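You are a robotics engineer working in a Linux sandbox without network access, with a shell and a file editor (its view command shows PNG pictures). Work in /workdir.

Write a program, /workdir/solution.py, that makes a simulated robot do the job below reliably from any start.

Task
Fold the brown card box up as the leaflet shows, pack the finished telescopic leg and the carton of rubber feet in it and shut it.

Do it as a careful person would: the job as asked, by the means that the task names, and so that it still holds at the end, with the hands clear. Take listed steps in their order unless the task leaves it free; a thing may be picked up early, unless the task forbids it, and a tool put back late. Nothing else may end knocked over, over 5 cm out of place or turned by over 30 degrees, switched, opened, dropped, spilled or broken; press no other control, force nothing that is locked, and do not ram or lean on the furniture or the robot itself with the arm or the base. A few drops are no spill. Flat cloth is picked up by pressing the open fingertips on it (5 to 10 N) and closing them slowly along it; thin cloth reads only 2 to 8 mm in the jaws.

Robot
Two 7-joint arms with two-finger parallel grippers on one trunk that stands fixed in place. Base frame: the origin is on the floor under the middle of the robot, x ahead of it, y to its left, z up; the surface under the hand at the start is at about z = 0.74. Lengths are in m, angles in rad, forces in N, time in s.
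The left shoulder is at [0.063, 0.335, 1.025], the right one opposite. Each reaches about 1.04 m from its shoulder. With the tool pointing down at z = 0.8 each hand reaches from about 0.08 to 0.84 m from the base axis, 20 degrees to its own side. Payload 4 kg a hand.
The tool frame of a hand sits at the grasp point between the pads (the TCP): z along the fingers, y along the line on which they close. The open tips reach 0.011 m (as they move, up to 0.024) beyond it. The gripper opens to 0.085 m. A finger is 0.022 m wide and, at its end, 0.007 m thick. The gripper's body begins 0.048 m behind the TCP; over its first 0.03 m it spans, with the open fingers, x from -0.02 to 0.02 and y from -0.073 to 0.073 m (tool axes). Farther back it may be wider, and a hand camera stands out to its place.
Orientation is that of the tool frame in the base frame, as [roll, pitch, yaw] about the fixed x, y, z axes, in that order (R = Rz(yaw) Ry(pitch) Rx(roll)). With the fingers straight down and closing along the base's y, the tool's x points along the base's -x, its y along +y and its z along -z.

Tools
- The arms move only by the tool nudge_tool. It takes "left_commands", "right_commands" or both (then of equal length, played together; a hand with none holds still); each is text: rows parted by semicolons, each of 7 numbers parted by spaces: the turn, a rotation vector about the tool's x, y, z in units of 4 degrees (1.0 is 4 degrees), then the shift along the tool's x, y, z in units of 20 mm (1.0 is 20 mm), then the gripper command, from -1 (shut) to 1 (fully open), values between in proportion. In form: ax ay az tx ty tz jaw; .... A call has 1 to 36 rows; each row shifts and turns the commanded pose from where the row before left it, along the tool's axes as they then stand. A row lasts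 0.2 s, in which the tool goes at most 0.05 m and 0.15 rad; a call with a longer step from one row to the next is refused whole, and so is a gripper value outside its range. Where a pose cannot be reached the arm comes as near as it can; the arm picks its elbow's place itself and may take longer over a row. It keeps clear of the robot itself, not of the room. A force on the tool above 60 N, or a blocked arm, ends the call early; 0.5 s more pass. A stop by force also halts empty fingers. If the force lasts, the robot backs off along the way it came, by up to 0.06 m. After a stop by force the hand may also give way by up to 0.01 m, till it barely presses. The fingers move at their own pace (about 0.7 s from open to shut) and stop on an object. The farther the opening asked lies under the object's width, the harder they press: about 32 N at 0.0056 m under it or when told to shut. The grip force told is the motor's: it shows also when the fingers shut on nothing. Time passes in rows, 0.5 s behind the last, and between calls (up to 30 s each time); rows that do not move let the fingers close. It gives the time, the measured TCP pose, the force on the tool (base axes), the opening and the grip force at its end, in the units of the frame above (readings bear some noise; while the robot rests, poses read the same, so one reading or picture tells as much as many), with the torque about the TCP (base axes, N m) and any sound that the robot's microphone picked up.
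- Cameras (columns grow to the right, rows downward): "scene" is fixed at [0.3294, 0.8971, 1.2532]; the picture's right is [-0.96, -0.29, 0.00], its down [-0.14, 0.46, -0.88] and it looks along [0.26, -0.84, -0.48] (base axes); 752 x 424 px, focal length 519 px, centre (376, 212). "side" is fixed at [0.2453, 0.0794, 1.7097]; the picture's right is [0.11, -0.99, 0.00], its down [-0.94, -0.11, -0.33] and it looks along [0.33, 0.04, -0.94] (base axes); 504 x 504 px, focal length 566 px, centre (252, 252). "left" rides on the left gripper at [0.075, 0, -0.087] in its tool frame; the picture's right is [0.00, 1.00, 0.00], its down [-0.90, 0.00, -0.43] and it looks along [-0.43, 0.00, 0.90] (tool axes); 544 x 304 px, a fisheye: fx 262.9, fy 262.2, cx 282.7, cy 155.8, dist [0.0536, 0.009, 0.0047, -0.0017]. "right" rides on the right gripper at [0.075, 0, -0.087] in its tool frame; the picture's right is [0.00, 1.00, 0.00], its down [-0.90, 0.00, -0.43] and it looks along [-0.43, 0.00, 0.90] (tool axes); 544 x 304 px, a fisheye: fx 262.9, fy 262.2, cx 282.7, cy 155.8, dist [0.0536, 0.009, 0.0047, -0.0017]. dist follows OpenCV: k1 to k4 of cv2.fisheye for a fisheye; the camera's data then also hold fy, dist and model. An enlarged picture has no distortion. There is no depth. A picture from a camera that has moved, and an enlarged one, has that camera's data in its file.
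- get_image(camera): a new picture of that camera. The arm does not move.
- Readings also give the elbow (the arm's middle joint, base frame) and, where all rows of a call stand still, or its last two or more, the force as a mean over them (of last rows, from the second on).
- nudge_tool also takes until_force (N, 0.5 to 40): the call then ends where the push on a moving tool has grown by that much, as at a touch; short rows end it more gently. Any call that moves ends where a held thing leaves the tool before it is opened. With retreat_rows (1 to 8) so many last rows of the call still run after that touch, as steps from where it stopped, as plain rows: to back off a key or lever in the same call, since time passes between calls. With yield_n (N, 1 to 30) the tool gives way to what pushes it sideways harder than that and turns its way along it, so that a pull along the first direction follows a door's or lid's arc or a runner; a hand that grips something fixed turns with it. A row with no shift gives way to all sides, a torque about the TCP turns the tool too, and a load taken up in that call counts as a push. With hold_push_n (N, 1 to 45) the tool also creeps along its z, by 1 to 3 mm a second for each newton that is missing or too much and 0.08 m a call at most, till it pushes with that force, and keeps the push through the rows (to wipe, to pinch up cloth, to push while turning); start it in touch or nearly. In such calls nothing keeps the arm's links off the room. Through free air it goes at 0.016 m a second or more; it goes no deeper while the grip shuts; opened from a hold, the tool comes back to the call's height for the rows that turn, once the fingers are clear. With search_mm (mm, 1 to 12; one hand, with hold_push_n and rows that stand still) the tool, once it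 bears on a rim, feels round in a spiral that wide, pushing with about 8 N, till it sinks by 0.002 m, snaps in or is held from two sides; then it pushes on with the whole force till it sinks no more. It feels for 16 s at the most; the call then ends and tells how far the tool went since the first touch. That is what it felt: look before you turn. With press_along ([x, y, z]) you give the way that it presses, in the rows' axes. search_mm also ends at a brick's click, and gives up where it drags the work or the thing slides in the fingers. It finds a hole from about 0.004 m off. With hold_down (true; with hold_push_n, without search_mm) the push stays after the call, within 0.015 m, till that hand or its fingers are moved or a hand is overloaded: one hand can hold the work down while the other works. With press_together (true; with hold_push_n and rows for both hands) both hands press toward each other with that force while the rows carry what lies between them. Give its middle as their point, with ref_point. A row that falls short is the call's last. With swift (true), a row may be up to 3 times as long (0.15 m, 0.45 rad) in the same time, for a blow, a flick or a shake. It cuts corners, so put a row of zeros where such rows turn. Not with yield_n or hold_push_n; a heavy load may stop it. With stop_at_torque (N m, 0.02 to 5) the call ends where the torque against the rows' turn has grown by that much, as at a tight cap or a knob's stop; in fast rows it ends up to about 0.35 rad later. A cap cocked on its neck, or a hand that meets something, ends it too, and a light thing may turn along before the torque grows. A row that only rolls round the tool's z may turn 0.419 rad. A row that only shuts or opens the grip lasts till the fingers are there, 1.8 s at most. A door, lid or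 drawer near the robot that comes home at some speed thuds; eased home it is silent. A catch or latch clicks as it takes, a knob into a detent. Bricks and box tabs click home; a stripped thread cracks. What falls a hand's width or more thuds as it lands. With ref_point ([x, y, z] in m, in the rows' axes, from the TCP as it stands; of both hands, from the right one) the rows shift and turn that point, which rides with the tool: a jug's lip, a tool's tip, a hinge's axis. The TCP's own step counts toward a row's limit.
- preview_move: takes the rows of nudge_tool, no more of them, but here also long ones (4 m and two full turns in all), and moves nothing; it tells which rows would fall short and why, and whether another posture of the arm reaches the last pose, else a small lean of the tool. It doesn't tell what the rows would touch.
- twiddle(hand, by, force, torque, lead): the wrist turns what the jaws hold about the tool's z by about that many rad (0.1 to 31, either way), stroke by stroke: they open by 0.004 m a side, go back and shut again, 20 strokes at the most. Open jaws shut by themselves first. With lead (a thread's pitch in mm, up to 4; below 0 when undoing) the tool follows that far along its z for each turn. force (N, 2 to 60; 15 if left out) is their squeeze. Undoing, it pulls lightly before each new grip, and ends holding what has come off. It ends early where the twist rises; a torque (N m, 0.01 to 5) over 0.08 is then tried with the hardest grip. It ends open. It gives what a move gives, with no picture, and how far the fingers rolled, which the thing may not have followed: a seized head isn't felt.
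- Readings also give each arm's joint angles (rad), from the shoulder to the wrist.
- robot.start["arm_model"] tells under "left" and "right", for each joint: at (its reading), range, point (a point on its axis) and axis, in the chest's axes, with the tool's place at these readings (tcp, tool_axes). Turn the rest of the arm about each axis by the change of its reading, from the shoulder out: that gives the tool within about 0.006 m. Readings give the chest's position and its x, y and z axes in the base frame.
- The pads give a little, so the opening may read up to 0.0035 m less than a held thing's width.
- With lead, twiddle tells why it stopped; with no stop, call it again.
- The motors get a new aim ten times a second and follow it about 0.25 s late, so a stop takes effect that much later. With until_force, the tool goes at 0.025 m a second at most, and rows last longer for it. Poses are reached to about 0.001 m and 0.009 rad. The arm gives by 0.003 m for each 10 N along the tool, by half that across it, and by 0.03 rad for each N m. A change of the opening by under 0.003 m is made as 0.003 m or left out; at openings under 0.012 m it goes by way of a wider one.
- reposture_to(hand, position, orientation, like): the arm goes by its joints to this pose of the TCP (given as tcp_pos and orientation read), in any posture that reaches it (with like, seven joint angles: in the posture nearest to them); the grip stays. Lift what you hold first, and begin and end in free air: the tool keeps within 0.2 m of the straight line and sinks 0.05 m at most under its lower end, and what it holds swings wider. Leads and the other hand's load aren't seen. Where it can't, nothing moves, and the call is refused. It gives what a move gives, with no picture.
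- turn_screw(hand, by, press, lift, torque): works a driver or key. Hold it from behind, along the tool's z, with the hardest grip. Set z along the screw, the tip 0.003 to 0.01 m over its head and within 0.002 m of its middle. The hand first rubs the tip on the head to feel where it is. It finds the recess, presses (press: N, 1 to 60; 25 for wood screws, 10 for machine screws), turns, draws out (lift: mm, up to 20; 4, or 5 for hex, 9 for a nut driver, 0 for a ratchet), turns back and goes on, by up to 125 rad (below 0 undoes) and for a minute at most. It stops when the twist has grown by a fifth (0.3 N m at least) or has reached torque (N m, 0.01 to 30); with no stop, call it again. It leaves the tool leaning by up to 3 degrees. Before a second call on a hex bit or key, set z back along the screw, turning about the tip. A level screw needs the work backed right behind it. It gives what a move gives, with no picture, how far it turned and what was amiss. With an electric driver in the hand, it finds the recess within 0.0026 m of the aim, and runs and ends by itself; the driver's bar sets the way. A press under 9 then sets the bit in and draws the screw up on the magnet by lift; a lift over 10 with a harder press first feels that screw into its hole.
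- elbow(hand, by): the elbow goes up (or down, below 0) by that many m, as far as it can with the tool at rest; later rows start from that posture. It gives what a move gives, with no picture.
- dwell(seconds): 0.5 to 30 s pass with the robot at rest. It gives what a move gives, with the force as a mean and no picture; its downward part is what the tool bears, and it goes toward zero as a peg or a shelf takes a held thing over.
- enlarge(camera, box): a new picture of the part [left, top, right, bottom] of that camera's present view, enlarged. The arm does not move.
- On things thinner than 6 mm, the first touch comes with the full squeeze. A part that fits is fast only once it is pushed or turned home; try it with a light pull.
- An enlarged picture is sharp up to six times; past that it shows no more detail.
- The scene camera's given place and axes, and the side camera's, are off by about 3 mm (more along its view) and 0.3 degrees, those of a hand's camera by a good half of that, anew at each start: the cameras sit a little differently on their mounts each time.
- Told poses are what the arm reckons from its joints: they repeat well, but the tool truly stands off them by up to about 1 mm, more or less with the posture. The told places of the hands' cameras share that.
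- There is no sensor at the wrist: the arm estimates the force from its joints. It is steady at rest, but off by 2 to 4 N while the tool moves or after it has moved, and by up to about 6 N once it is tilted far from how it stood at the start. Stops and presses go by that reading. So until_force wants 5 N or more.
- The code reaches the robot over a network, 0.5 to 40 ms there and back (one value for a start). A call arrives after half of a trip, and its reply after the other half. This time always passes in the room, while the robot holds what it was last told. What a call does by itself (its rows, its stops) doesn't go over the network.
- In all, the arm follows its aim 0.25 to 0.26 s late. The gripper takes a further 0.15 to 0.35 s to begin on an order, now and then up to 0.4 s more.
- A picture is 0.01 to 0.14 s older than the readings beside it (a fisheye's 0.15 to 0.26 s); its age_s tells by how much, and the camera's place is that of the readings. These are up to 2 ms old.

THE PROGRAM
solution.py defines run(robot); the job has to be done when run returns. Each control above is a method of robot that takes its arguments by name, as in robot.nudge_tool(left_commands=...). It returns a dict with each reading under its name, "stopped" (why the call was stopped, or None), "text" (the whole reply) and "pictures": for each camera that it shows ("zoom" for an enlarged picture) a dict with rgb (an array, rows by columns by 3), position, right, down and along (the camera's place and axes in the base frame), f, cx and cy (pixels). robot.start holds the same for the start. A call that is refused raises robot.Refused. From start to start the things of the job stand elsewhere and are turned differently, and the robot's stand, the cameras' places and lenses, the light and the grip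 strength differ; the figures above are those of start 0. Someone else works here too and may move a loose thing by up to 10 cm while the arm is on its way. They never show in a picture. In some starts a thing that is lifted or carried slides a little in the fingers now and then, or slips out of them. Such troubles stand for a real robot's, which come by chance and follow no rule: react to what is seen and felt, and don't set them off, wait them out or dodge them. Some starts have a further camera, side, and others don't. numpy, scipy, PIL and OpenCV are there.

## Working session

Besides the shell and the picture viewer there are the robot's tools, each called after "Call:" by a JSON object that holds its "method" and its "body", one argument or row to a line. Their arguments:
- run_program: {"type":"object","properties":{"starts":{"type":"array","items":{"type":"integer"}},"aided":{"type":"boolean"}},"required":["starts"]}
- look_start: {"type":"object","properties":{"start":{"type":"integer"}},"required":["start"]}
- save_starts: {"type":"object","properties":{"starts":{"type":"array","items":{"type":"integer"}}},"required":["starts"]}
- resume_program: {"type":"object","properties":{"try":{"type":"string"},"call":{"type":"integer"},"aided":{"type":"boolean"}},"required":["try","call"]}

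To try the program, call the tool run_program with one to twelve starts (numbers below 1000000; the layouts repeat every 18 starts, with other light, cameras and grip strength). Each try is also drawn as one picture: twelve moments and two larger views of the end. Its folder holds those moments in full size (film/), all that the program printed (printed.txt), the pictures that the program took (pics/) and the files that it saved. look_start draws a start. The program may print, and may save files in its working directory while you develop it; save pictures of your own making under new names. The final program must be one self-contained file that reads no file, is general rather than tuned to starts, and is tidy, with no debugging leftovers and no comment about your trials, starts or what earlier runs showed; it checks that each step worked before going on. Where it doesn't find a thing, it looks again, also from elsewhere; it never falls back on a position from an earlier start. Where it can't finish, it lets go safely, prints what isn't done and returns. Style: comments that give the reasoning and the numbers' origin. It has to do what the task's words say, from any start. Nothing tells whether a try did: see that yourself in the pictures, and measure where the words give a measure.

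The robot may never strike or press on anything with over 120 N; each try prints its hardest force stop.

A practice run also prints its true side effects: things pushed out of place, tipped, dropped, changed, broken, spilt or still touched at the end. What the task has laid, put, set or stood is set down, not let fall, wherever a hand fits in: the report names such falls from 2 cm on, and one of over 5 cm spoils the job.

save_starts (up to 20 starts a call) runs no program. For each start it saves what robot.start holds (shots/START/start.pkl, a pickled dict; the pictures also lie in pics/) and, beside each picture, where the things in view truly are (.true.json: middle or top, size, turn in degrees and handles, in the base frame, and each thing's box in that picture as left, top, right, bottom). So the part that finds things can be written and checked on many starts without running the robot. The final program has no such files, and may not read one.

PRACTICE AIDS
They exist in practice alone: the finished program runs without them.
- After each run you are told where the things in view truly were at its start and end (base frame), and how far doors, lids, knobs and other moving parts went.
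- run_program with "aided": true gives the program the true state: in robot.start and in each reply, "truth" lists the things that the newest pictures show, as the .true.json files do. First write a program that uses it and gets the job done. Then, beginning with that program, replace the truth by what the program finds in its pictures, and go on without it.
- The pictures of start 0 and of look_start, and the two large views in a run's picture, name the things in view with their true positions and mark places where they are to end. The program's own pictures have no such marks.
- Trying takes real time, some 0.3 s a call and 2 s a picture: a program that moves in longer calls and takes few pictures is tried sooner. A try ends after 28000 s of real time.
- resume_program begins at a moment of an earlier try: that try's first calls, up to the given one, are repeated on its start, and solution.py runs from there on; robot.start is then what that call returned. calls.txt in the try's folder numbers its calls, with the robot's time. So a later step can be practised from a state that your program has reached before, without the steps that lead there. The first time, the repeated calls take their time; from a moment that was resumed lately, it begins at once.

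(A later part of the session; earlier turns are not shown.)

```bash
cd /workdir; sed -n 1,330p src/p4_job.py
```

```text
# --------------------------------------------------------------------------------------------
# The job. One hand pins the box to the table while the other folds.
# --------------------------------------------------------------------------------------------

SPRING_BACK = 0.635   # see the top of the file
SHUT = {'back wall': 88, 'lid': 91, 'flap': 88}
LOCKED = {'front wall': 90, 'wall top': 85, 'inner wall': 95}


def kept(angle):
    """The angle that a crease keeps after it was held at this one."""
    return SPRING_BACK * (angle - 9.5)


class Bench:
    """Finding, placing and pinning the box: what every folding step needs."""

    def __init__(self, robot):
        self.robot = robot
        self.arms = Arms(robot)
        self.eyes = Eyes(robot, self.arms)
        self.box = Box()
        self.leaflet = self.board = None
        self.station = None     # x, y and yaw at which the box is worked on
        self.pin_spot = None    # the hand that pins the box, and where

    # ---- poses in the box frame

    def pose(self, point, axes, gap=0.0):
        return Pose(self.box.origin + self.box.axes @ point, self.box.axes @ axes, gap)

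    def tip(self, hand):
        return self.box.axes.T @ (self.arms.measured(hand).tip - self.box.origin)

    def shift(self, hand, by, **options):
        self.arms.shift(hand, self.box.axes @ by, **options)

    def clear_height(self):
        return max(90.0, self.box.rim()[..., 2].max() - TABLE + 30)

    def rise(self, hand):
        self.arms.rise(hand, self.clear_height())

    def hover(self, hand, pose):
        """Goes over the top of the box to a place above the pose."""
        self.rise(hand)
        self.arms.move(hand, pose.at_height(max(self.clear_height(), pose.tip[2] - TABLE)))

    def lower(self, hand, pose):
        """Comes down on a pose that should be free; a touch means that something has moved."""
        self.hover(hand, pose)
        if self.arms.move(hand, pose, until_force=10, speed=25):
            raise Disturbed('something is in the way')

    def touch_down(self, hand, point, axes):
        """Sets the shut fingertips on the surface at `point`."""
        corner = PAD * abs(axes[2, 0]) + 7 * abs(axes[2, 1])    # leaning fingers land on a corner
        self.lower(hand, self.pose(point + (corner + 6) * Z, axes))
        if not self.arms.feel(hand, -14 * Z):
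            raise Disturbed('nothing under the fingers')

    def step_aside(self, hand):
        """Beside the box, with the camera looking in at it."""
        s = SIGN[hand]
        self.hover(hand, Pose((self.box.origin[0] + 40, self.box.origin[1] + s * 170, TABLE + 150),
                              hand_axes(s * Y)))

    # ---- looking

    def survey(self):
        """Finds the blank, the leaflet and the board, and calibrates the cameras on the blank.

        A camera's mounting error turns with the hand and the blank does not, so pictures from
        two turns of each hand tell them apart.
        """
        for hand, y in (('left', 260), ('right', -60)):
            self.arms.set_gap(hand, 0)
            self.arms.reposture(hand, Pose((450, y, TABLE + 230), hand_axes(SIGN[hand] * Y)))
        for x, height in ((480, 230), (540, 280), (430, 280)):
            views = []
            for turned in (False, True):
                self.arms.move_both({hand: [Pose((x, y, TABLE + height),
                                                 hand_axes(X if turned else SIGN[hand] * Y))]
                                     for hand, y in (('left', 260), ('right', -80))})
                views += self.eyes.look(*HANDS, *([] if turned else self.eyes.fixed))
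            self.box = search(self.box, views[:3], (500, 150), 320, range(0, 360, 10))
            _, hits = fit(self.box, views)
            self.leaflet, self.board = leaflet_foot(views), board_side(self.box, views)
            if sound(hits, 0.8) and self.leaflet is not None and self.board is not None:
                fit(self.box, views, calibrate=True)
                return
        raise Failed('the blank, the leaflet and the board were not all found')

    def locate(self, loose=(), options=(), cameras=HANDS):
        """Updates the box from new pictures. `options` are the ways a fold may have ended."""
        before, views = self.box, self.eyes.look(*cameras)
        box = copy.deepcopy(before)
        if options:
            pick(box, views, options)
        if not sound(fit(box, views, loose)[1]):
            views += self.eyes.look(*(name for name in self.eyes.fixed if name not in cameras))
            box = search(before, views, before.origin, 128, before.yaw + np.arange(-45, 46, 9))
            if options:
                pick(box, views, options)
            if not sound(fit(box, views, loose)[1]):
                raise Disturbed('the box is not seen where it was')
        self.box = box
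        if self.arms.pressing and not self.near(before.state[:3], 12, 6):
            raise Disturbed('the box has moved')
        return views

    def check(self, crease, least, panel=None):
        """Whether a crease has kept at least this angle. The model gets the angle that is seen."""
        expected, short = self.box[crease], np.arange(0, least, 2.0)
        gross = [{crease: angle} for angle in np.arange(0, expected - 20, 8)]
        views = self.locate((), gross, (*HANDS, 'scene'))
        if self.box[crease] < least:
            return False
        for angles in (np.arange(least, expected + 15, 2.0), short):
            contrasts = gauge(self.box, views, crease, panel or crease, angles)
            self.box[crease] = angles[contrasts.argmax()]
            if contrasts.max() > SHARP:
                break
        return self.box[crease] >= least

    def near(self, pose, distance, angle):
        return (np.linalg.norm(self.box.state[:2] - pose[:2]) < distance
                and abs(wrap(self.box.yaw - pose[2])) < angle)

    def find_again(self):
        """With both hands up and apart, looks for the box all round its last place."""
        for hand in HANDS:
            self.rise(hand)
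        for height in (200, 280):
            for hand in HANDS:
                s = SIGN[hand]
                self.hover(hand, Pose((self.box.origin[0] + 30, 190 + s * 170, TABLE + height),
                                      hand_axes(s * Y)))
            views = self.eyes.look(*HANDS, *self.eyes.fixed)
            box = search(self.box, views, self.box.origin, 192, range(0, 360, 10))
            if sound(fit(box, views, self.springy())[1], 0.5):
                self.box = box
                return
        raise Failed('the box is lost from sight')

    def springy(self):
        """The creases that the box's own weight bends."""
        return [name for name in ('floor', 'back wall', 'lid') if self.box[name] > 5]

    # ---- placing the box

    def set_station(self, room_ahead, furthest, yaw):
        """As far out as suits the arms, with this much room before the leaflet.

        The right hand works up to 180 mm right of the box's middle and must clear the board.
        """
        y = max(190.0, self.board + 205)
        foot = np.polyval(self.leaflet, (y - 80, y + 80)).min()
        self.station = vec(min(furthest, foot - room_ahead), y, yaw)

    def clamp(self, pose):
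        """The nearest pose, further left and nearer the robot, clear of board and leaflet."""
        x, y, _ = self.box.at(*pose).rim()[0].T
        left = max(0.0, self.board + 20 - y.min())
        back = max(0.0, (x + 15 - np.polyval(self.leaflet, y + left)).max())
        return pose + (-back, left, 0)

    def slide(self):
        """Drags the box toward its station with a fingertip of each hand.

        The pads grip card twice as well as the table does, so the card goes with them. The
        hands lean apart, and turn the box by 50 degrees at most, so that they never meet.
        """
        begin = self.box.state[:3].copy()
        change = self.station - begin
        change[2] = wrap(change[2])
        share = min(1.0, 50 / max(abs(change[2]), 1))
        way = [self.clamp(begin + change * part) for part in np.linspace(0, share, 8)]
        way.insert(0, vec(begin[0], way[0][1], begin[2]))     # away from the board first
        # Friction acts at a panel's corners, so small panels far apart turn the box most easily.
        if max(self.box['left side'], self.box['right side']) < 2:
            spots = [vec(93, 123, CARD), vec(-93, -123, CARD)]      # two ears
        elif self.box['floor'] < 2:
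            spots = [vec(190, 112, CARD), vec(-15, -45, CARD)]      # a wing and the floor
        else:
            spots = [vec(185, 42, CARD), vec(185, -42, CARD)]       # only the lid lies flat
        if (turn(Z, way[4][2]) @ (spots[0] - spots[1]))[1] < 0:
            spots.reverse()
        for hand, spot in zip(HANDS, spots):
            self.hover(hand, Pose(self.pose(spot, np.eye(3)).tip, hand_axes(SIGN[hand] * Y, 20)))
        self.locate()
        if not self.near(begin, 10, 5):
            return
        ways = {}
        for hand, spot in zip(HANDS, spots):
            axes = hand_axes(SIGN[hand] * Y, 20)
            self.touch_down(hand, spot, self.box.axes.T @ axes)
            height = self.arms.height(hand) - 6       # 6 mm into the card is about 12 N
            ways[hand] = [Pose(vec(x, y, 0) + turn(Z, yaw) @ spot, axes).at_height(height)
                          for x, y, yaw in (begin, *way)]
        self.arms.move_both({hand: way[:1] for hand, way in ways.items()}, speed=20)
        self.arms.move_both({hand: way[1:] for hand, way in ways.items()}, speed=60)
        self.box = self.box.at(*way[-1])
        self.arms.move_both({hand: [self.arms.aim[hand].at_height(self.clear_height())]
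                             for hand in HANDS})
        self.locate()

    def carry(self):
        """Takes the tray by its front wall, rocks it onto its floor and moves it to its station."""
        self.step_aside('left')
        self.locate(self.springy())

        def grip(tilt, height, gap):
            tipped = turn(Y, tilt)
            return self.pose(BACK_CREASE + tipped @ (vec(-63, -20, height) - BACK_CREASE),
                             tipped @ hand_axes(-Y), gap)

        tilt = self.box['floor']
        self.lower('right', grip(tilt, 100, 40))
        if self.arms.move('right', grip(tilt, 28, 40), until_force=10, speed=25):
            raise Disturbed('the fingers missed the front wall')
        self.arms.move('right', grip(tilt, 28, 0), still=6)
        if not 5 < self.arms.width('right') < 16:       # two walls and the gap between them
            raise Disturbed('the front wall is not between the fingers')
        self.arms.move('right', *(grip(a, 28, 0) for a in np.linspace(tilt, 0, 4)[1:]), speed=60)
        self.box['floor'], self.box['back wall'] = 0, self.box['back wall'] + tilt
        self.box = self.box.at(*self.station)
        self.arms.move('right', grip(0, 28, 0), speed=60, spin=17)
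        self.arms.set_gap('right', 32)
        self.rise('right')
        self.locate(self.springy())

    def place(self, upright=False):
        """Brings the box to its station: with the lid flat on the table, or else `upright`."""
        for _ in range(8):
            if self.near(self.station, 14, 5) and not (upright and self.box['floor'] > 5):
                return
            self.carry() if upright else self.slide()
        raise Disturbed('the box does not follow the hands')

    def pin(self, hand, spot, axes, force):
        """Holds the box down with one hand, unless that hand does so there already."""
        if hand not in self.arms.pressing or self.pin_spot != (hand, *spot):
            self.touch_down(hand, spot, axes)
            self.arms.press(hand, force)
            self.pin_spot = (hand, *spot)
            self.locate(self.springy())

    def persist(self, name, attempt, upright=False):
        """Repeats an attempt until it reports success, finding the box anew after trouble."""
        lost = False
        for _ in range(5):
            try:
                if lost:
                    self.find_again()
                    lost = False
                if not self.arms.pressing:
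                    self.place(upright)
                if attempt():
                    return
                print(f'{name}: not yet as it should be')
            except (Disturbed, self.robot.Refused) as trouble:
                print(f'{name}: {trouble}')
                lost = True
        raise Failed(name)


class Folder(Bench):
    """The leaflet's steps."""

    def feel_edge(self, hand, axes, point, toward):
        """Sets the fingers on the table at `point`, slides them to the card, tells where."""
        self.touch_down(hand, vec(*point[:2], 0), axes)
        self.shift(hand, 0.3 * Z)
        if not self.arms.feel(hand, self.box.axes @ (20 * toward), force=5):
            raise Disturbed('no edge of card beside the fingers')
        return self.tip(hand)

    def bend(self, name, hand, crease, out, length, radius, peak):
        """Folds up a panel that lies on the table, with the side of the shut fingers.

        No finger gets under flat card, so the pad is pressed against the cut edge and lifts it
        by friction. That slips at about 20 degrees, but leaves the edge 4 mm up; from there a
        second go holds until the pad can push on the panel's face, `radius` from the crease.
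        """
        axes = hand_axes(out)

        def arc(angle, reach):
            """A point of the panel's outer face."""
            return crease + out * (reach * cos(angle) + CARD / 2 * sin(angle)) \
                + Z * (reach * sin(angle) - CARD / 2 * cos(angle))

        def pry(first, last, squeeze):
            """Follows the edge's arc, `squeeze` inside it (the arm gives 1.5 N for each mm)."""
            edge = arc(first, length)
            if first < 20:
                offset = self.feel_edge(hand, axes, edge + (PAD + 7) * out, -out) - edge
            else:
                offset = PAD * out - 8 * Z
                self.lower(hand, self.pose(edge + offset + 8 * out, axes))
            way = [self.pose(arc(angle, length - squeeze) + offset, axes)
                   for angle in np.arange(first, last + 1, 4.5)]
            self.arms.move(hand, way[0], speed=20)
            self.arms.move(hand, *way, speed=25)

        angle = self.box[name]
        if angle < 3:
            pry(0, 28, 8)
            self.shift(hand, 12 * out + 3 * Z)
            angle = 5
        pry(angle, max(angle, 60), 6)
        self.box[name] = kept(peak)
        self.arms.move(hand, *(self.pose(arc(a, radius) + PAD * out, axes)
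                               for a in np.linspace(max(70, angle + 10), peak, 10)), speed=50)
        self.arms.wait(6)
        self.arms.move(hand, *(self.pose(arc(a, radius - 4) + PAD * out, axes)
                               for a in np.linspace(peak - 12, kept(peak) - 28, 5)), speed=80)
        self.rise(hand)

    def squeeze(self, hand, *way, **options):
        """Closes on card that gives way, which the robot may take for a lost grip."""
        for pose in way:
            for _ in range(3):
                try:
                    self.arms.move(hand, pose, **options)
                    break
                except Slipped:
                    continue
```

```bash
cd /workdir; sed -n 330,610p src/p4_job.py; cat dbg.py; cat solution.py; cat vt.py
```

```text
                    continue

    def pin_floor(self, hand):
        self.pin(hand, vec(0, SIGN[hand] * 45, CARD), hand_axes(SIGN[hand] * Y, 20), 25)

    def side(self, hand):
        """Step 2. The sides have to keep 84 degrees, or their ears block the inner wall later."""
        s, name = SIGN[hand], f'{hand} side'
        self.hover(hand, self.pose(vec(0, s * 168, 0), hand_axes(s * Y)))
        self.pin_floor(OTHER[hand])
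        # The finger's width and the arm's give take 6 degrees off the 155 that are asked.
        self.bend(name, hand, vec(0, s * FLOOR_V, CARD / 2), s * Y, SIDE, 42, 155)
        self.box[name] = 86
        for end in ('front', 'back'):
            self.box[f'{hand} {end} ear'] = -12     # bent back against the flat walls on the way
        return self.check(name, 80)

    def ear(self, hand, end):
        """Step 3. One finger sweeps the ear in, then both squeeze it toward its side wall."""
        s, e, name = SIGN[hand], {'front': -1, 'back': 1}[end], f'{hand} {end} ear'

        def at(angle, gap=62):
            """The inner finger's corner is on the ear's outer face, level with its top edge.

            Pushing tips the side inward, and the ear's foot would then catch in the tab's slot.
            So the finger slides up and toward the crease as it goes, and its drag lifts the ear.
            """
            radius, height = (np.interp(angle, (40, 115), ends) for ends in ((52, 45), (12, 26)))
            # This ear is too near the left shoulder for the arm to fold with the hand upright.
            lean = np.interp(angle, (30, 90), (20, 8)) if name == 'left front ear' else 0
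            u = EAR_U + radius * cos(angle) + CARD / 2 * sin(angle) + PAD / cos(lean)
            v = FLOOR_V - radius * sin(angle) + CARD / 2 * cos(angle) + gap / 2
            v += 10 * np.clip((100 - angle) / 20, 0, 1)     # at first the finger's back pushes
            return self.pose(vec(e * u - (52 - height) * sin(lean) / cos(lean), s * v, height),
                             hand_axes(X, lean), gap)

        self.hover(hand, at(-42))
        self.pin_floor(OTHER[hand])
        self.lower(hand, at(-42))
        self.arms.move(hand, *(at(angle) for angle in range(-30, 121, 10)), speed=80)
        self.squeeze(hand, *(at(angle, 45 * sin(angle) + CARD)
                             for angle in np.linspace(125, 150, 4)), speed=40)
        self.arms.wait(5)
        self.squeeze(hand, at(120), speed=50, still=4)
        self.arms.move(hand, *(at(angle) for angle in range(110, 60, -10)), speed=80)
        self.rise(hand)
        self.box[name] = 86
        return self.check(name, 70)

    def pin_tray(self, u, force):
        """The left wrist leans ahead and to the left, or its forearm would cross the right hand."""
        self.pin('left', vec(u, -12, CARD), hand_axes(X, 22, unit(vec(2, 1, 0))), force)

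    def front_wall(self):
        """Step 4. The wall is pried up by its side edge: its far edge would bend the wrong crease.

        Its crease is long and stiff, so both hands press harder than for the other panels.
        """
        axes = hand_axes(-Y)
        self.hover('right', self.pose(vec(-111, -116, 0), axes))
        self.pin_tray(-44, 40)

        def pry(first, last, radius, squeeze, seconds):
            edge = vec(-FLOOR_U - radius * cos(first), -98, 0)
            begin = self.feel_edge('right', axes, edge - (PAD + 7) * Y, Y) + squeeze * Y

            def at(angle):
                return self.pose(begin + radius * (slope(180 - angle) - slope(180 - first)), axes)

            self.arms.move('right', at(first), speed=20)
            self.arms.move('right', *map(at, np.arange(first + 5, last + 1, 5)), speed=25)
            self.arms.wait(seconds)
            self.arms.move('right', *map(at, np.linspace(last - 10, kept(last), 3)), speed=40)
            self.shift('right', -19 * Y, speed=40)

        angle = self.box['front wall']
        if angle < 4:
            pry(0, 30, 47, 12, 2)
            angle = 6
        pry(angle, 81, 44, 11, 4)
        self.box['front wall'] = 37
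        self.rise('right')
        return self.check('front wall', 24, 'inner wall')

    def roll_over(self):
        """Steps 4 and 5. The open hand stands the front wall up and rolls the inner wall over it.

        The far finger does the pushing. Once the inner wall points down the hand straddles both
        walls, and a low squeeze brings the tabs over their slots.
        """
        def at(wall, roll, radius, lean, gap):
            """The finger is on the inner wall, which is bent by `roll` from the front wall."""
            angle = 180 - wall - roll
            point = (vec(-FLOOR_U, 0, CARD / 2) + WALL * slope(180 - wall)
                     + TOP * slope(180 - wall - roll / 2) + radius * slope(angle)
                     + CARD / 2 * slope(angle + 90))
            back = 7 * np.clip((10 + angle - lean) / 20, 0, 1)      # the finger's thickness
            return self.pose(point - slope(lean) * (gap / 2 + back), hand_axes(-Y, lean, -X), gap)

        def raising():
            """The way up to an upright front wall, from however the walls stand now."""
            roll = max(0.0, self.box['wall top'] + self.box['inner wall'] - 20)
            walls = np.linspace(min(self.box['front wall'] - 12, 80), 90, 8)
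            return roll, [at(wall, roll, np.interp(wall, (40, 60), (38, 42)),
                             np.interp(wall + roll, (40, 80), (0, 20)), 45) for wall in walls]

        self.hover('right', raising()[1][0].shifted(self.box.axes @ (-15 * X)))
        self.pin_tray(42, 30)
        rolled, way = raising()
        self.lower('right', way[0].shifted(self.box.axes @ vec(-15, 0, 10)))
        self.arms.heard = ''
        self.arms.move('right', *way, speed=50)
        # Pushed past upright, the front wall would drive the ears under the inner wall, so from
        # a roll of 75 degrees on the finger draws it back a little.
        self.squeeze('right', *(at(*numbers) for numbers in (
            (91, 15, 43, 20, 50), (91, 30, 43, 20, 55), (91, 45, 43, 20, 55), (91, 60, 43, 20, 55),
            (90, 75, 43, 20, 55), (89, 85, 43, 20, 55), (88, 95, 43, 15, 55), (88, 105, 42, 10, 52),
            (90, 120, 41, 5, 46), (90, 135, 40, 0, 38), (90, 150, 40, 0, 29))
            if numbers[1] > rolled), speed=50)
        # The tabs drag on the floor before they reach the slots. It takes 20 N right above the
        # floor to drive them over, so the arm pulls with another 10 N while the jaws shut.
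        def grip(u, z, gap):
            return self.pose(vec(u, 0, z), hand_axes(-Y), gap)

        self.squeeze('right', grip(-51, 13, 34), speed=30)
        for pull in (-74, -79, -84):
            self.squeeze('right', grip(-54, 7, 32), grip(-60, 3, 28), grip(-66, 2, 22),
                         grip(pull + 4, 2, 0), grip(pull, 2, 0), speed=30, still=2)
            self.arms.wait(4)
            if self.arms.width('right') < 12:       # two walls and the gap between them
                break
        self.squeeze('right', grip(-64, 6, 0), speed=30)
        self.squeeze('right', grip(-64, 6, 30), still=5)
        self.box['front wall'], self.box['wall top'], self.box['inner wall'] = LOCKED.values()
        self.rise('right')
        options = [{'front wall': wall, 'wall top': 0.6 * roll, 'inner wall': 0.4 * roll}
                   for wall in (40, 55, 70) for roll in (0, 30, 60, 90, 120)]
        self.locate((), options, (*HANDS, 'scene'))
        return self.box['front wall'] > 84

    def seat_tabs(self):
        """Step 5. A press on the wall's top clicks the two tabs home."""
        self.hover('right', self.pose(vec(-62, 0, 0), hand_axes(-Y)))
        self.pin_tray(42, 30)
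        for v in (0, -53, 53):      # the middle, and if need be over each tab
            self.lower('right', self.pose(vec(-62, v, 64), hand_axes(-Y)))
            if not self.arms.feel('right', -16 * Z):
                raise Disturbed('the front wall is not under the fingers')
            self.shift('right', -12 * Z, speed=20, still=2)     # about 18 N
            self.rise('right')
            if self.arms.heard.count('click') >= 2:
                break
        return True

    def pin_lid(self, hand):
        self.pin(hand, vec(185, SIGN[hand] * 40, CARD), hand_axes(SIGN[hand] * Y, 20), 30)

    def back_wall(self):
        """Step 6. With the lid pinned, a finger on the front wall rolls the tray up on its back.

        That bends the back crease to 90 degrees and leaves the lid flat for step 7.
        """
        axes = hand_axes(X)

        def at(tilt, squeeze):
            face = vec(-FLOOR_U - CARD / 2 + squeeze, -45, 25)
            return self.pose(BACK_CREASE + turn(Y, tilt) @ (face - BACK_CREASE) - PAD * X, axes)

        self.hover('right', at(0, -10))
        self.pin_lid('left')
        tilt = self.box['floor']
        self.lower('right', at(tilt, -10))
        self.arms.move('right', at(tilt, 9), speed=25)
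        self.arms.move('right', *(at(a, 9) for a in np.linspace(tilt, 92, 16)), speed=60)
        self.arms.wait(5)
        self.arms.move('right', *(at(a, 6) for a in np.linspace(85, 35, 8)), at(25, -10), speed=60)
        self.box['floor'] = 31      # the tray's weight draws it down from the 51 that the crease keeps
        self.rise('right')
        return self.check('floor', 20, 'wall top')

    def wing(self, hand):
        """Step 7. Wings that keep over 80 degrees find their way in between the sides."""
        s, name = SIGN[hand], f'{hand} wing'
        crease = vec(198, s * WING_V, CARD / 2)
        self.hover(hand, self.pose(crease + s * 64 * Y, hand_axes(s * Y)))
        self.pin_lid(OTHER[hand])
        self.bend(name, hand, crease, s * Y, TONGUE, 38, 150)
        self.box[name] = 87
        return self.check(name, 78)

    def flap(self):
        """Step 7. The flap is left at about 58 degrees: its spring is what holds the lid shut."""
        crease = vec(FLOOR_U + WALL + LID, 45, CARD / 2)
        self.hover('left', self.pose(crease + 64 * X, hand_axes(X)))
        self.pin_lid('right')
        self.bend('flap', 'left', crease, X, TONGUE, 38, 102)
        return self.check('flap', 44)

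    def shut(self):
        """Step 8. The open left hand swings the lid over while the right one tucks the flap in.

        One left finger pushes on the lid and the other keeps the back wall upright. Until the lid
        is at 60 degrees that would shove the box away, so the right hand holds a corner down.
        """
        def fork(wall, lid, radius, lean, offset=(0, 0, 0)):
            point = (BACK_CREASE + WALL * slope(wall) + radius * slope(wall + lid)
                     + CARD / 2 * slope(wall + lid - 90) - 10 * Y + offset)
            return self.pose(point + OPEN / 2 * slope(-lean), hand_axes(Y, lean, X), OPEN)

        def tucker(u, z):
            return self.pose(vec(u, -10, z), hand_axes(-Y, 20, -X))

        corner = hand_axes(-Y, 42)      # leaning out sideways, clear of the flap's sweep
        self.pin('right', vec(-61, -81, 56), corner, 15)
        wall = self.box['back wall']
        self.lower('left', fork(wall, 0, 122, 15, (35, 0, -15)))
        self.arms.move('left', *(fork(a, 0, 122, np.interp(a, (42, 66, 90), (15, 20, 28)), (13, 0, -15))
                                 for a in np.linspace(wall, 90, 8)), speed=80)
        self.arms.move('left', *(fork(90, lid, radius, lean, (u, 0, 0)) for lid, radius, lean, u in (
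            (10, 104, 30, 9), (20, 99, 32, 7), (30, 94, 34, 5), (38, 89, 35, 3), (50, 82, 35, 1),
            (57, 78, 35, 0), (63, 75.5, 35, 0))), speed=60)
        self.box['back wall'], self.box['lid'] = 90, 61.5
        self.shift('right', vec(0, -5, 22), speed=50)
        self.arms.sync('right')
        self.arms.move('right', self.pose(vec(-80, -105, 85), corner),
                       self.pose(vec(-115, -100, 100), hand_axes(-Y, 20, -X)), tucker(-111, 100))
        self.locate(('lid', 'flap'), cameras=(*HANDS, 'scene'))
        # The finger bends the flap to 110 degrees, so that its edge is behind the inner wall,
        # and keeps it there while the lid comes down far enough for the edge to be in.
        self.arms.move('right', *(tucker(u, z) for u, z in (
            (-76, 94), (-68, 86), (-58, 81), (-47, 80))), speed=40, still=2)
        for lid, u, z in ((67, -48, 74), (71, -50, 68), (76, -53, 65)):
            self.arms.move_both({'left': [fork(90, lid, 75.5, 98 - lid)], 'right': [tucker(u, z)]},
                                speed=30)
        self.shift('right', vec(-30, 0, 15))
        self.arms.move('left', *(fork(90, lid, 75.5, 98 - lid) for lid in (78, 84, 90)), speed=30)
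        self.arms.wait(5)
        self.shift('left', vec(6, 0, 6), speed=40)
        self.shift('left', vec(10, 0, 70), speed=80)
        for name, angle in SHUT.items():
            self.box[name] = angle
        for hand in reversed(HANDS):
            self.step_aside(hand)
        self.arms.wait(5)
        self.locate(('back wall', 'lid'),
                    [{'back wall': wall, 'lid': lid, 'flap': 60}
                     for wall in (45, 60, 75, 88) for lid in range(30, 81, 10)], (*HANDS, 'scene'))
        return self.box['back wall'] + self.box['lid'] > 172

    def steps(self):
        """The steps in the leaflet's order: what each is, its attempt, and the box's station.

        A station is given as the room needed ahead of the box's middle, the greatest x that
        suits the arms, and the yaw.
        """
        flat = (305, 470, 0)        # the flap's edge is 289 mm ahead
        lid = (365, 400, 0)         # the left hand and its camera need room behind the flap
        upright = (305, 430, 40)    # turned, so that each hand has its own side of the lid
        return [
            ('right side up', lambda: self.side('right'), flat),
            ('left side up', lambda: self.side('left'), flat),
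            ('left front ear in', lambda: self.ear('left', 'front'), flat),
            ('left back ear in', lambda: self.ear('left', 'back'), flat),
            ('right back ear in', lambda: self.ear('right', 'back'), flat),
            ('right front ear in', lambda: self.ear('right', 'front'), flat),
            ('front wall up', self.front_wall, flat),
            ('inner wall rolled over', self.roll_over, flat),
            ('tabs clicked home', self.seat_tabs, flat),
            ('back wall up', self.back_wall, lid),
            ('right wing in', lambda: self.wing('right'), lid),
            ('left wing in', lambda: self.wing('left'), lid),
            ('flap in', self.flap, lid),
            ('lid shut', self.shut, upright),
        ]

    def do(self, name, attempt, station):
        self.set_station(*station)
        if not self.near(self.station, 25, 10):
            for hand in HANDS:
                self.rise(hand)
        self.persist(name, attempt, upright=station[2] != 0)
"""dev wrapper: logs truth next to estimates, saves state at step boundaries, saves views"""
import sys,pickle,time,traceback,builtins,os,glob
sys.path.insert(0,'/workdir')
import numpy as np, core
from core import *
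from vt import true_pose
np.set_printoptions(precision=1,suppress=True,linewidth=250)
def log(*a):
    with open('log.txt','a') as f: builtins.print(*a,file=f)
core.print=lambda *a:log('PRINT',*a)
LENIENT=True
TN={'left wing':'left lid wing','right wing':'right lid wing','flap':'lid flap'}
ab=lambda n:''.join(w[0] for w in n.split())
def fk(m,q):
    ax=np.array(m['axis']); pt=np.array(m['point']); Rs=Rotation.from_rotvec(unit(ax)*(np.array(q)-m['at'])[:,None]).as_matrix(); R=np.eye(3); t=np.zeros(3); P=[]
    for i in range(7): P.append(R@pt[i]+t); t=t+R@(pt[i]-Rs[i]@pt[i]); R=R@Rs[i]
    tcp=R@m['tcp']+t; return np.array([P[1],P[3],P[5],tcp+(P[5]-tcp)*0.35])*1000
def margins(model,r):
    t=np.linspace(0,1,16)[:,None]; L={}; jm=(9,'')
    for h in HANDS:
        q=np.array(r[h+'_joint angles']); P=fk(model[h],q); L[h]=np.vstack([a+t*(b-a) for a,b in zip(P,P[1:])]); lim=np.array(model[h]['range'])
        d=np.minimum(q-lim[:,0],lim[:,1]-q); jm=min(jm,(d.min(),'%sj%d'%(h[0],d.argmin()+1)))
    return dict(gap=(np.linalg.norm(L['left'][:,None]-L['right'][None],axis=2).min(),''),joint=(jm[0]*57.3,jm[1]),elbowy=(r['right_elbow'][1]*1000,''),j6=(min(abs(r[h+'_joint angles'][5]) for h in HANDS)*57.3,''))
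class Proxy:
    def __init__(s,r,n=0): s.r=r; s.start=r.start; s.Refused=r.Refused; s.n=n; s.T={}; s.cur={}; s.job=None; s.trace=False; s.worst={}; s.note(r.start)
    def note(s,r):
        t=r.get('truth')
        if t:
            t=t.get('things',t) if isinstance(t,dict) else t
            s.cur={k['name'].replace('brown card box ',''):k for k in t}; s.T.update(s.cur)
    def __getattr__(s,k):
        f=getattr(s.r,k)
        def g(**a):
            s.n+=1
            try: r=f(**a)
            except s.r.Refused as e: log('REFUSED',k,e); raise
            s.note(r)
            if k not in ('get_image','enlarge'):
                s.m=margins(s.start['arm_model'],r)
                for key,v in s.m.items(): s.worst[key]=min(s.worst.get(key,(1e9,)),(*v,s.n))
                ex=[l for l in r['text'].split('\n') if not l.startswith(('clock','left_','right_','chest','stopped','left joints','right joints'))]
                if ex: log('  TEXT',s.n,' | '.join(ex)[:300])
                if r.get('stopped') and 'changed' not in r['stopped']: log('  STOP',s.n,r['stopped'][:150])
                if s.trace and s.job and k=='nudge_tool': s.job.arms.now=r; s.job.show('  .')
            return r
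        return g
class Dbg(core.Job if hasattr(core,'Job') else Folder):
    def show(s,tag):
        p=s.robot; B=s.box.axes; f=lambda v:' '.join('%.0f'%x for x in v)
        b=p.cur.get('brown card box')
        log(tag,p.n,*['%s(%s)F(%s)w%.0fG%.0f'%(h[0].upper(),f(s.tip(h)),f(B.T@s.arms.force(h)),s.arms.width(h),s.arms.now[h+'_grasp_force']) for h in HANDS if h not in getattr(s,'mute',())],
            'g%.0f'%p.m['gap'][0] if p.trace and hasattr(p,'m') else '',
            *(['box',f(B.T@(np.array(b['centre'])*1000-s.box.origin)),b['tilt']] if b else []),
            ' '.join('%s=%.0f'%(ab(n),t['now']) for n,t in sorted(p.cur.items()) if 'now' in t and abs(t['now'])>1 and not any(m in n for m in getattr(s,'mute',()))))
    def err(s):
        T=s.robot.cur
        try:
            if s.box['floor']>3:
                p=np.array(T['lid']['pivot'][:2])*1000; q=np.array(T['lid flap']['pivot'][:2])*1000; a=np.degrees(np.arctan2(*(q-p)[::-1]))
                tp=np.array([*(p-119.7*np.array([cos(a),sin(a)])),a])
            else: tp=true_pose({k:v for k,v in T.items() if k not in ('lid','lid flap')})
        except KeyError: return '-'
        d=s.box.state[:3]-tp; d[:2]=(s.box.axes.T@[*d[:2],0])[:2]; d[2]=wrap(d[2]); return d
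    def locate(s,loose=(),options=(),cameras=HANDS):
        H=[]; f0=core.fit; before=s.box.state.copy(); V=[]
        def f(b,views,*a,**k): r=f0(b,views,*a,**k); H.append(r[1]); V[:]=views; return r
        core.fit=f
        try: s.V=super().locate(loose,options,cameras); return s.V
        finally:
            core.fit=f0; T=s.robot.cur
            names=set(loose)|{n for o in options for n in o}
            log('  loc',s.robot.n,s.box.state[:3],'err',s.err(),'hits %d %.2f'%(len(H[-1]),H[-1].mean()) if H and len(H[-1]) else 'none','x%d'%len(H),
                *['%s %.0f/%.0f'%(ab(n),s.box[n],T.get(TN.get(n,n),{}).get('now',T.get('brown card box',{}).get('tilt',-1) if n=='floor' else -1)) for n in sorted(names)])
            if getattr(s,'keep',True): pickle.dump(dict(views=[(v.name,v.camera,v.mount.copy(),np.packbits(v.clear),s.eyes.tints[v.name]) for v in V],before=before,after=s.box.state.copy(),T=T,loose=loose,options=options),open('loc%03d.pkl'%s.robot.n,'wb'))
    def true(s,n):
        T=s.robot.cur
        return T.get('brown card box',{}).get('tilt',-1) if n=='floor' else T.get(TN.get(n,n),{}).get('now',-1)
    def check(s,crease,least,panel=None):
        ex=s.box[crease]; r=super().check(crease,least,panel); V=s.V; got=s.box[crease]; t=s.true(crease)
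        s.box[crease]=ex; A=np.arange(ex-24,ex+15,3); g=core.gauge(s.box,V,crease,panel or crease,A); s.box[crease]=got
        log('  CHECK',crease,r,'got %.0f true %.0f'%(got,t),'from %.0f:'%A[0],*(100*g).astype(int))
        if LENIENT and not r and t>=least: log('  FALSE ALARM'); s.box[crease]=t; return True
        return r
    def state(s): return dict(n=s.robot.n,job={k:v for k,v in s.__dict__.items() if k not in ('robot','arms','eyes','V')},arms={k:v for k,v in s.arms.__dict__.items() if k!='robot'},eyes={k:v for k,v in s.eyes.__dict__.items() if k not in ('robot','arms')},model=s.robot.start['arm_model'])
    def restore(s,st):
        s.__dict__.update(st['job']); s.arms.__dict__.update(st['arms']); s.eyes.__dict__.update(st['eyes']); s.robot.n=st['n']
def go(robot,resume=None,last=99,trace=(),mute=(),hook=None,fine=0):
    if fine:
        mv=core.Arms.move
        def move(self,hand,*way,**o):
            if len(way)<=fine or 'until_force' in o: return mv(self,hand,*way,**o)
            for k in range(0,len(way),fine): mv(self,hand,*way[k:k+fine],**o)
        core.Arms.move=move
    t0=time.time(); p=Proxy(robot); first=0
    if resume:
        st=pickle.load(open('/workdir/runs/%s/state%02d.pkl'%resume,'rb')); first=resume[1]
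        p.start=dict(robot.start,arm_model=st['model'],pictures={k:None for k in st['eyes']['fixed']}); 
        if 'left_tcp_pos' not in p.start: p.start.update({k:v for k,v in st['arms']['now'].items() if k not in p.start})
    j=Dbg(p); p.job=j
    if resume: j.restore(st)
    j.mute=mute
    try:
        if not resume: j.survey(); log('survey',j.box.state[:3],j.err(),j.leaflet,j.board)
        if hook: hook(j)
        for k,step in enumerate(j.steps()):
            if k<first or k>last: continue
            pickle.dump(j.state(),open('state%02d.pkl'%k,'wb')); p.trace=k in trace
            log('== step',k,step[0],'call',p.n,'t=%.0f real=%.0f'%(j.arms.now['clock'],time.time()-t0))
            p.worst={}; j.do(*step); j.show('  done'); log('  worst',*['%s %.0f%s@%d'%(a,*b) for a,b in p.worst.items()])
        pickle.dump(j.state(),open('state%02d.pkl'%(min(last,len(j.steps())-1)+1),'wb')); log('== end call',p.n,'real=%.0f'%(time.time()-t0))
    except Exception: log(traceback.format_exc()[-900:]); j.show('crash')
    return j
import sys; sys.path.insert(0,'/workdir')
from dbg import go
def run(robot): go(robot)
"""offline vision helpers"""
import pickle,json,time,sys,numpy as np,cv2
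from core import *
from PIL import Image
np.set_printoptions(precision=2,suppress=True,linewidth=200)
PIV={'left side':(0,96.5),'right side':(0,-96.5),'back wall':(66.5,0),'front wall':(-66.5,0)}
def truth_start(n):
    T={}
    for cam in ('scene','side','left','right'):
        d=json.load(open(f'/workdir/shots/{n}/pics/000_{cam}.true.json')); d=d if isinstance(d,list) else d['things']
        for t in d: T[t['name'].replace('brown card box ','')]=t
    return T
def true_pose(T):
    b=T['brown card box']; a=np.radians(b['yaw']+90); c=np.array(b['centre'][:2])*1000
    piv=dict(PIV)
    if all(abs(T[k]['now'])<.5 for k in ('back wall','lid') if k in T): piv.update({'lid':(119.7,0),'lid flap':(242.5,0)})
    m=[(piv[n],np.array(T[n]['pivot'][:2])*1000) for n in piv if n in T]+[((0,0),c)]
    if len(m)>=3:
        A=np.array([x[0] for x in m]); Q=np.array([x[1] for x in m]); am,qm=A.mean(0),Q.mean(0); A=A-am; Q=Q-qm
        a=np.arctan2((A[:,0]*Q[:,1]-A[:,1]*Q[:,0]).sum(),(A*Q).sum()); c=qm-turn(Z,np.degrees(a))[:2,:2]@am
    return np.array([*c,np.degrees(a)])
def draw(box,views,name='/workdir/v1.png',S=1.4,cols=2):
    ims=[]
    for v in views:
        im=cv2.resize(np.asarray(v.camera['rgb']).copy(),None,fx=S,fy=S,interpolation=cv2.INTER_CUBIC)
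        k=cv2.resize((~v.known).astype(np.uint8),im.shape[1::-1])>0; im[k]=im[k]*0.7+np.array([0,0,60])
        rim=box.rim(); f,i,n=v.outline(rim); P=rim[f,i]; q=v.project(P); sc=v.camera['f']/v.range(P)
        if len(i):
            m=v.find_edges(q,n,np.maximum(3*sc,3))
            for a,b,s in zip(q,m,sc): cv2.circle(im,tuple(int(x) for x in ((a+.5)*S-.5)*8),10,(0,200,0) if abs(b)<max(2*s,1.5) else (255,0,0),-1,shift=3)
        ims.append(im)
    w=max(i.shape[1] for i in ims); rows=[]
    for r in range(0,len(ims),cols):
        h=max(i.shape[0] for i in ims[r:r+cols]); M=np.zeros((h,w*cols,3),np.uint8)
        for k,i in enumerate(ims[r:r+cols]): M[:i.shape[0],k*w:k*w+i.shape[1]]=i
        rows.append(M)
    Image.fromarray(np.vstack(rows)).save(name)
def loadloc(f):
    d=pickle.load(open(f,'rb')); V=[]
    for name,cam,mount,clear,tint in d['views']:
        v=View(name,cam,mount,[]); v.clear=np.unpackbits(clear)[:v.grey.size].reshape(v.grey.shape)>0; v.balance(tint); V.append(v)
    b=Box(); b.state[:]=d['before']; a=Box(); a.state[:]=d['after']
    return d,V,b,a
if __name__=='__main__':
    d,V,b,a=loadloc(sys.argv[1]); draw(b if 'b' in sys.argv[2:] else a,V,S=1.15,cols=2)
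```

```bash
cd /workdir; ls runs | tail -8; ls runs/053_start7 | head -80 | tr '\n' ' '
```

```text
046_start8
047_start8
048_start8
049_start8
050_start8
051_start8
052_start8
053_start7
calls.txt film film.png loc019.pkl loc034.pkl loc039.pkl loc051.pkl loc056.pkl loc068.pkl loc076.pkl loc100.pkl loc110.pkl loc134.pkl loc150.pkl loc166.pkl loc176.pkl loc191.pkl loc207.pkl loc217.pkl loc244.pkl loc254.pkl loc282.pkl loc295.pkl loc308.pkl loc316.pkl loc327.pkl loc353.pkl loc363.pkl loc388.pkl loc413.pkl loc419.pkl loc430.pkl loc438.pkl loc449.pkl loc466.pkl log.txt pics printed.txt solution.py state00.pkl state01.pkl state02.pkl state03.pkl state04.pkl state05.pkl state06.pkl state07.pkl state08.pkl state09.pkl state10.pkl state11.pkl state12.pkl state13.pkl state14.pkl 
```

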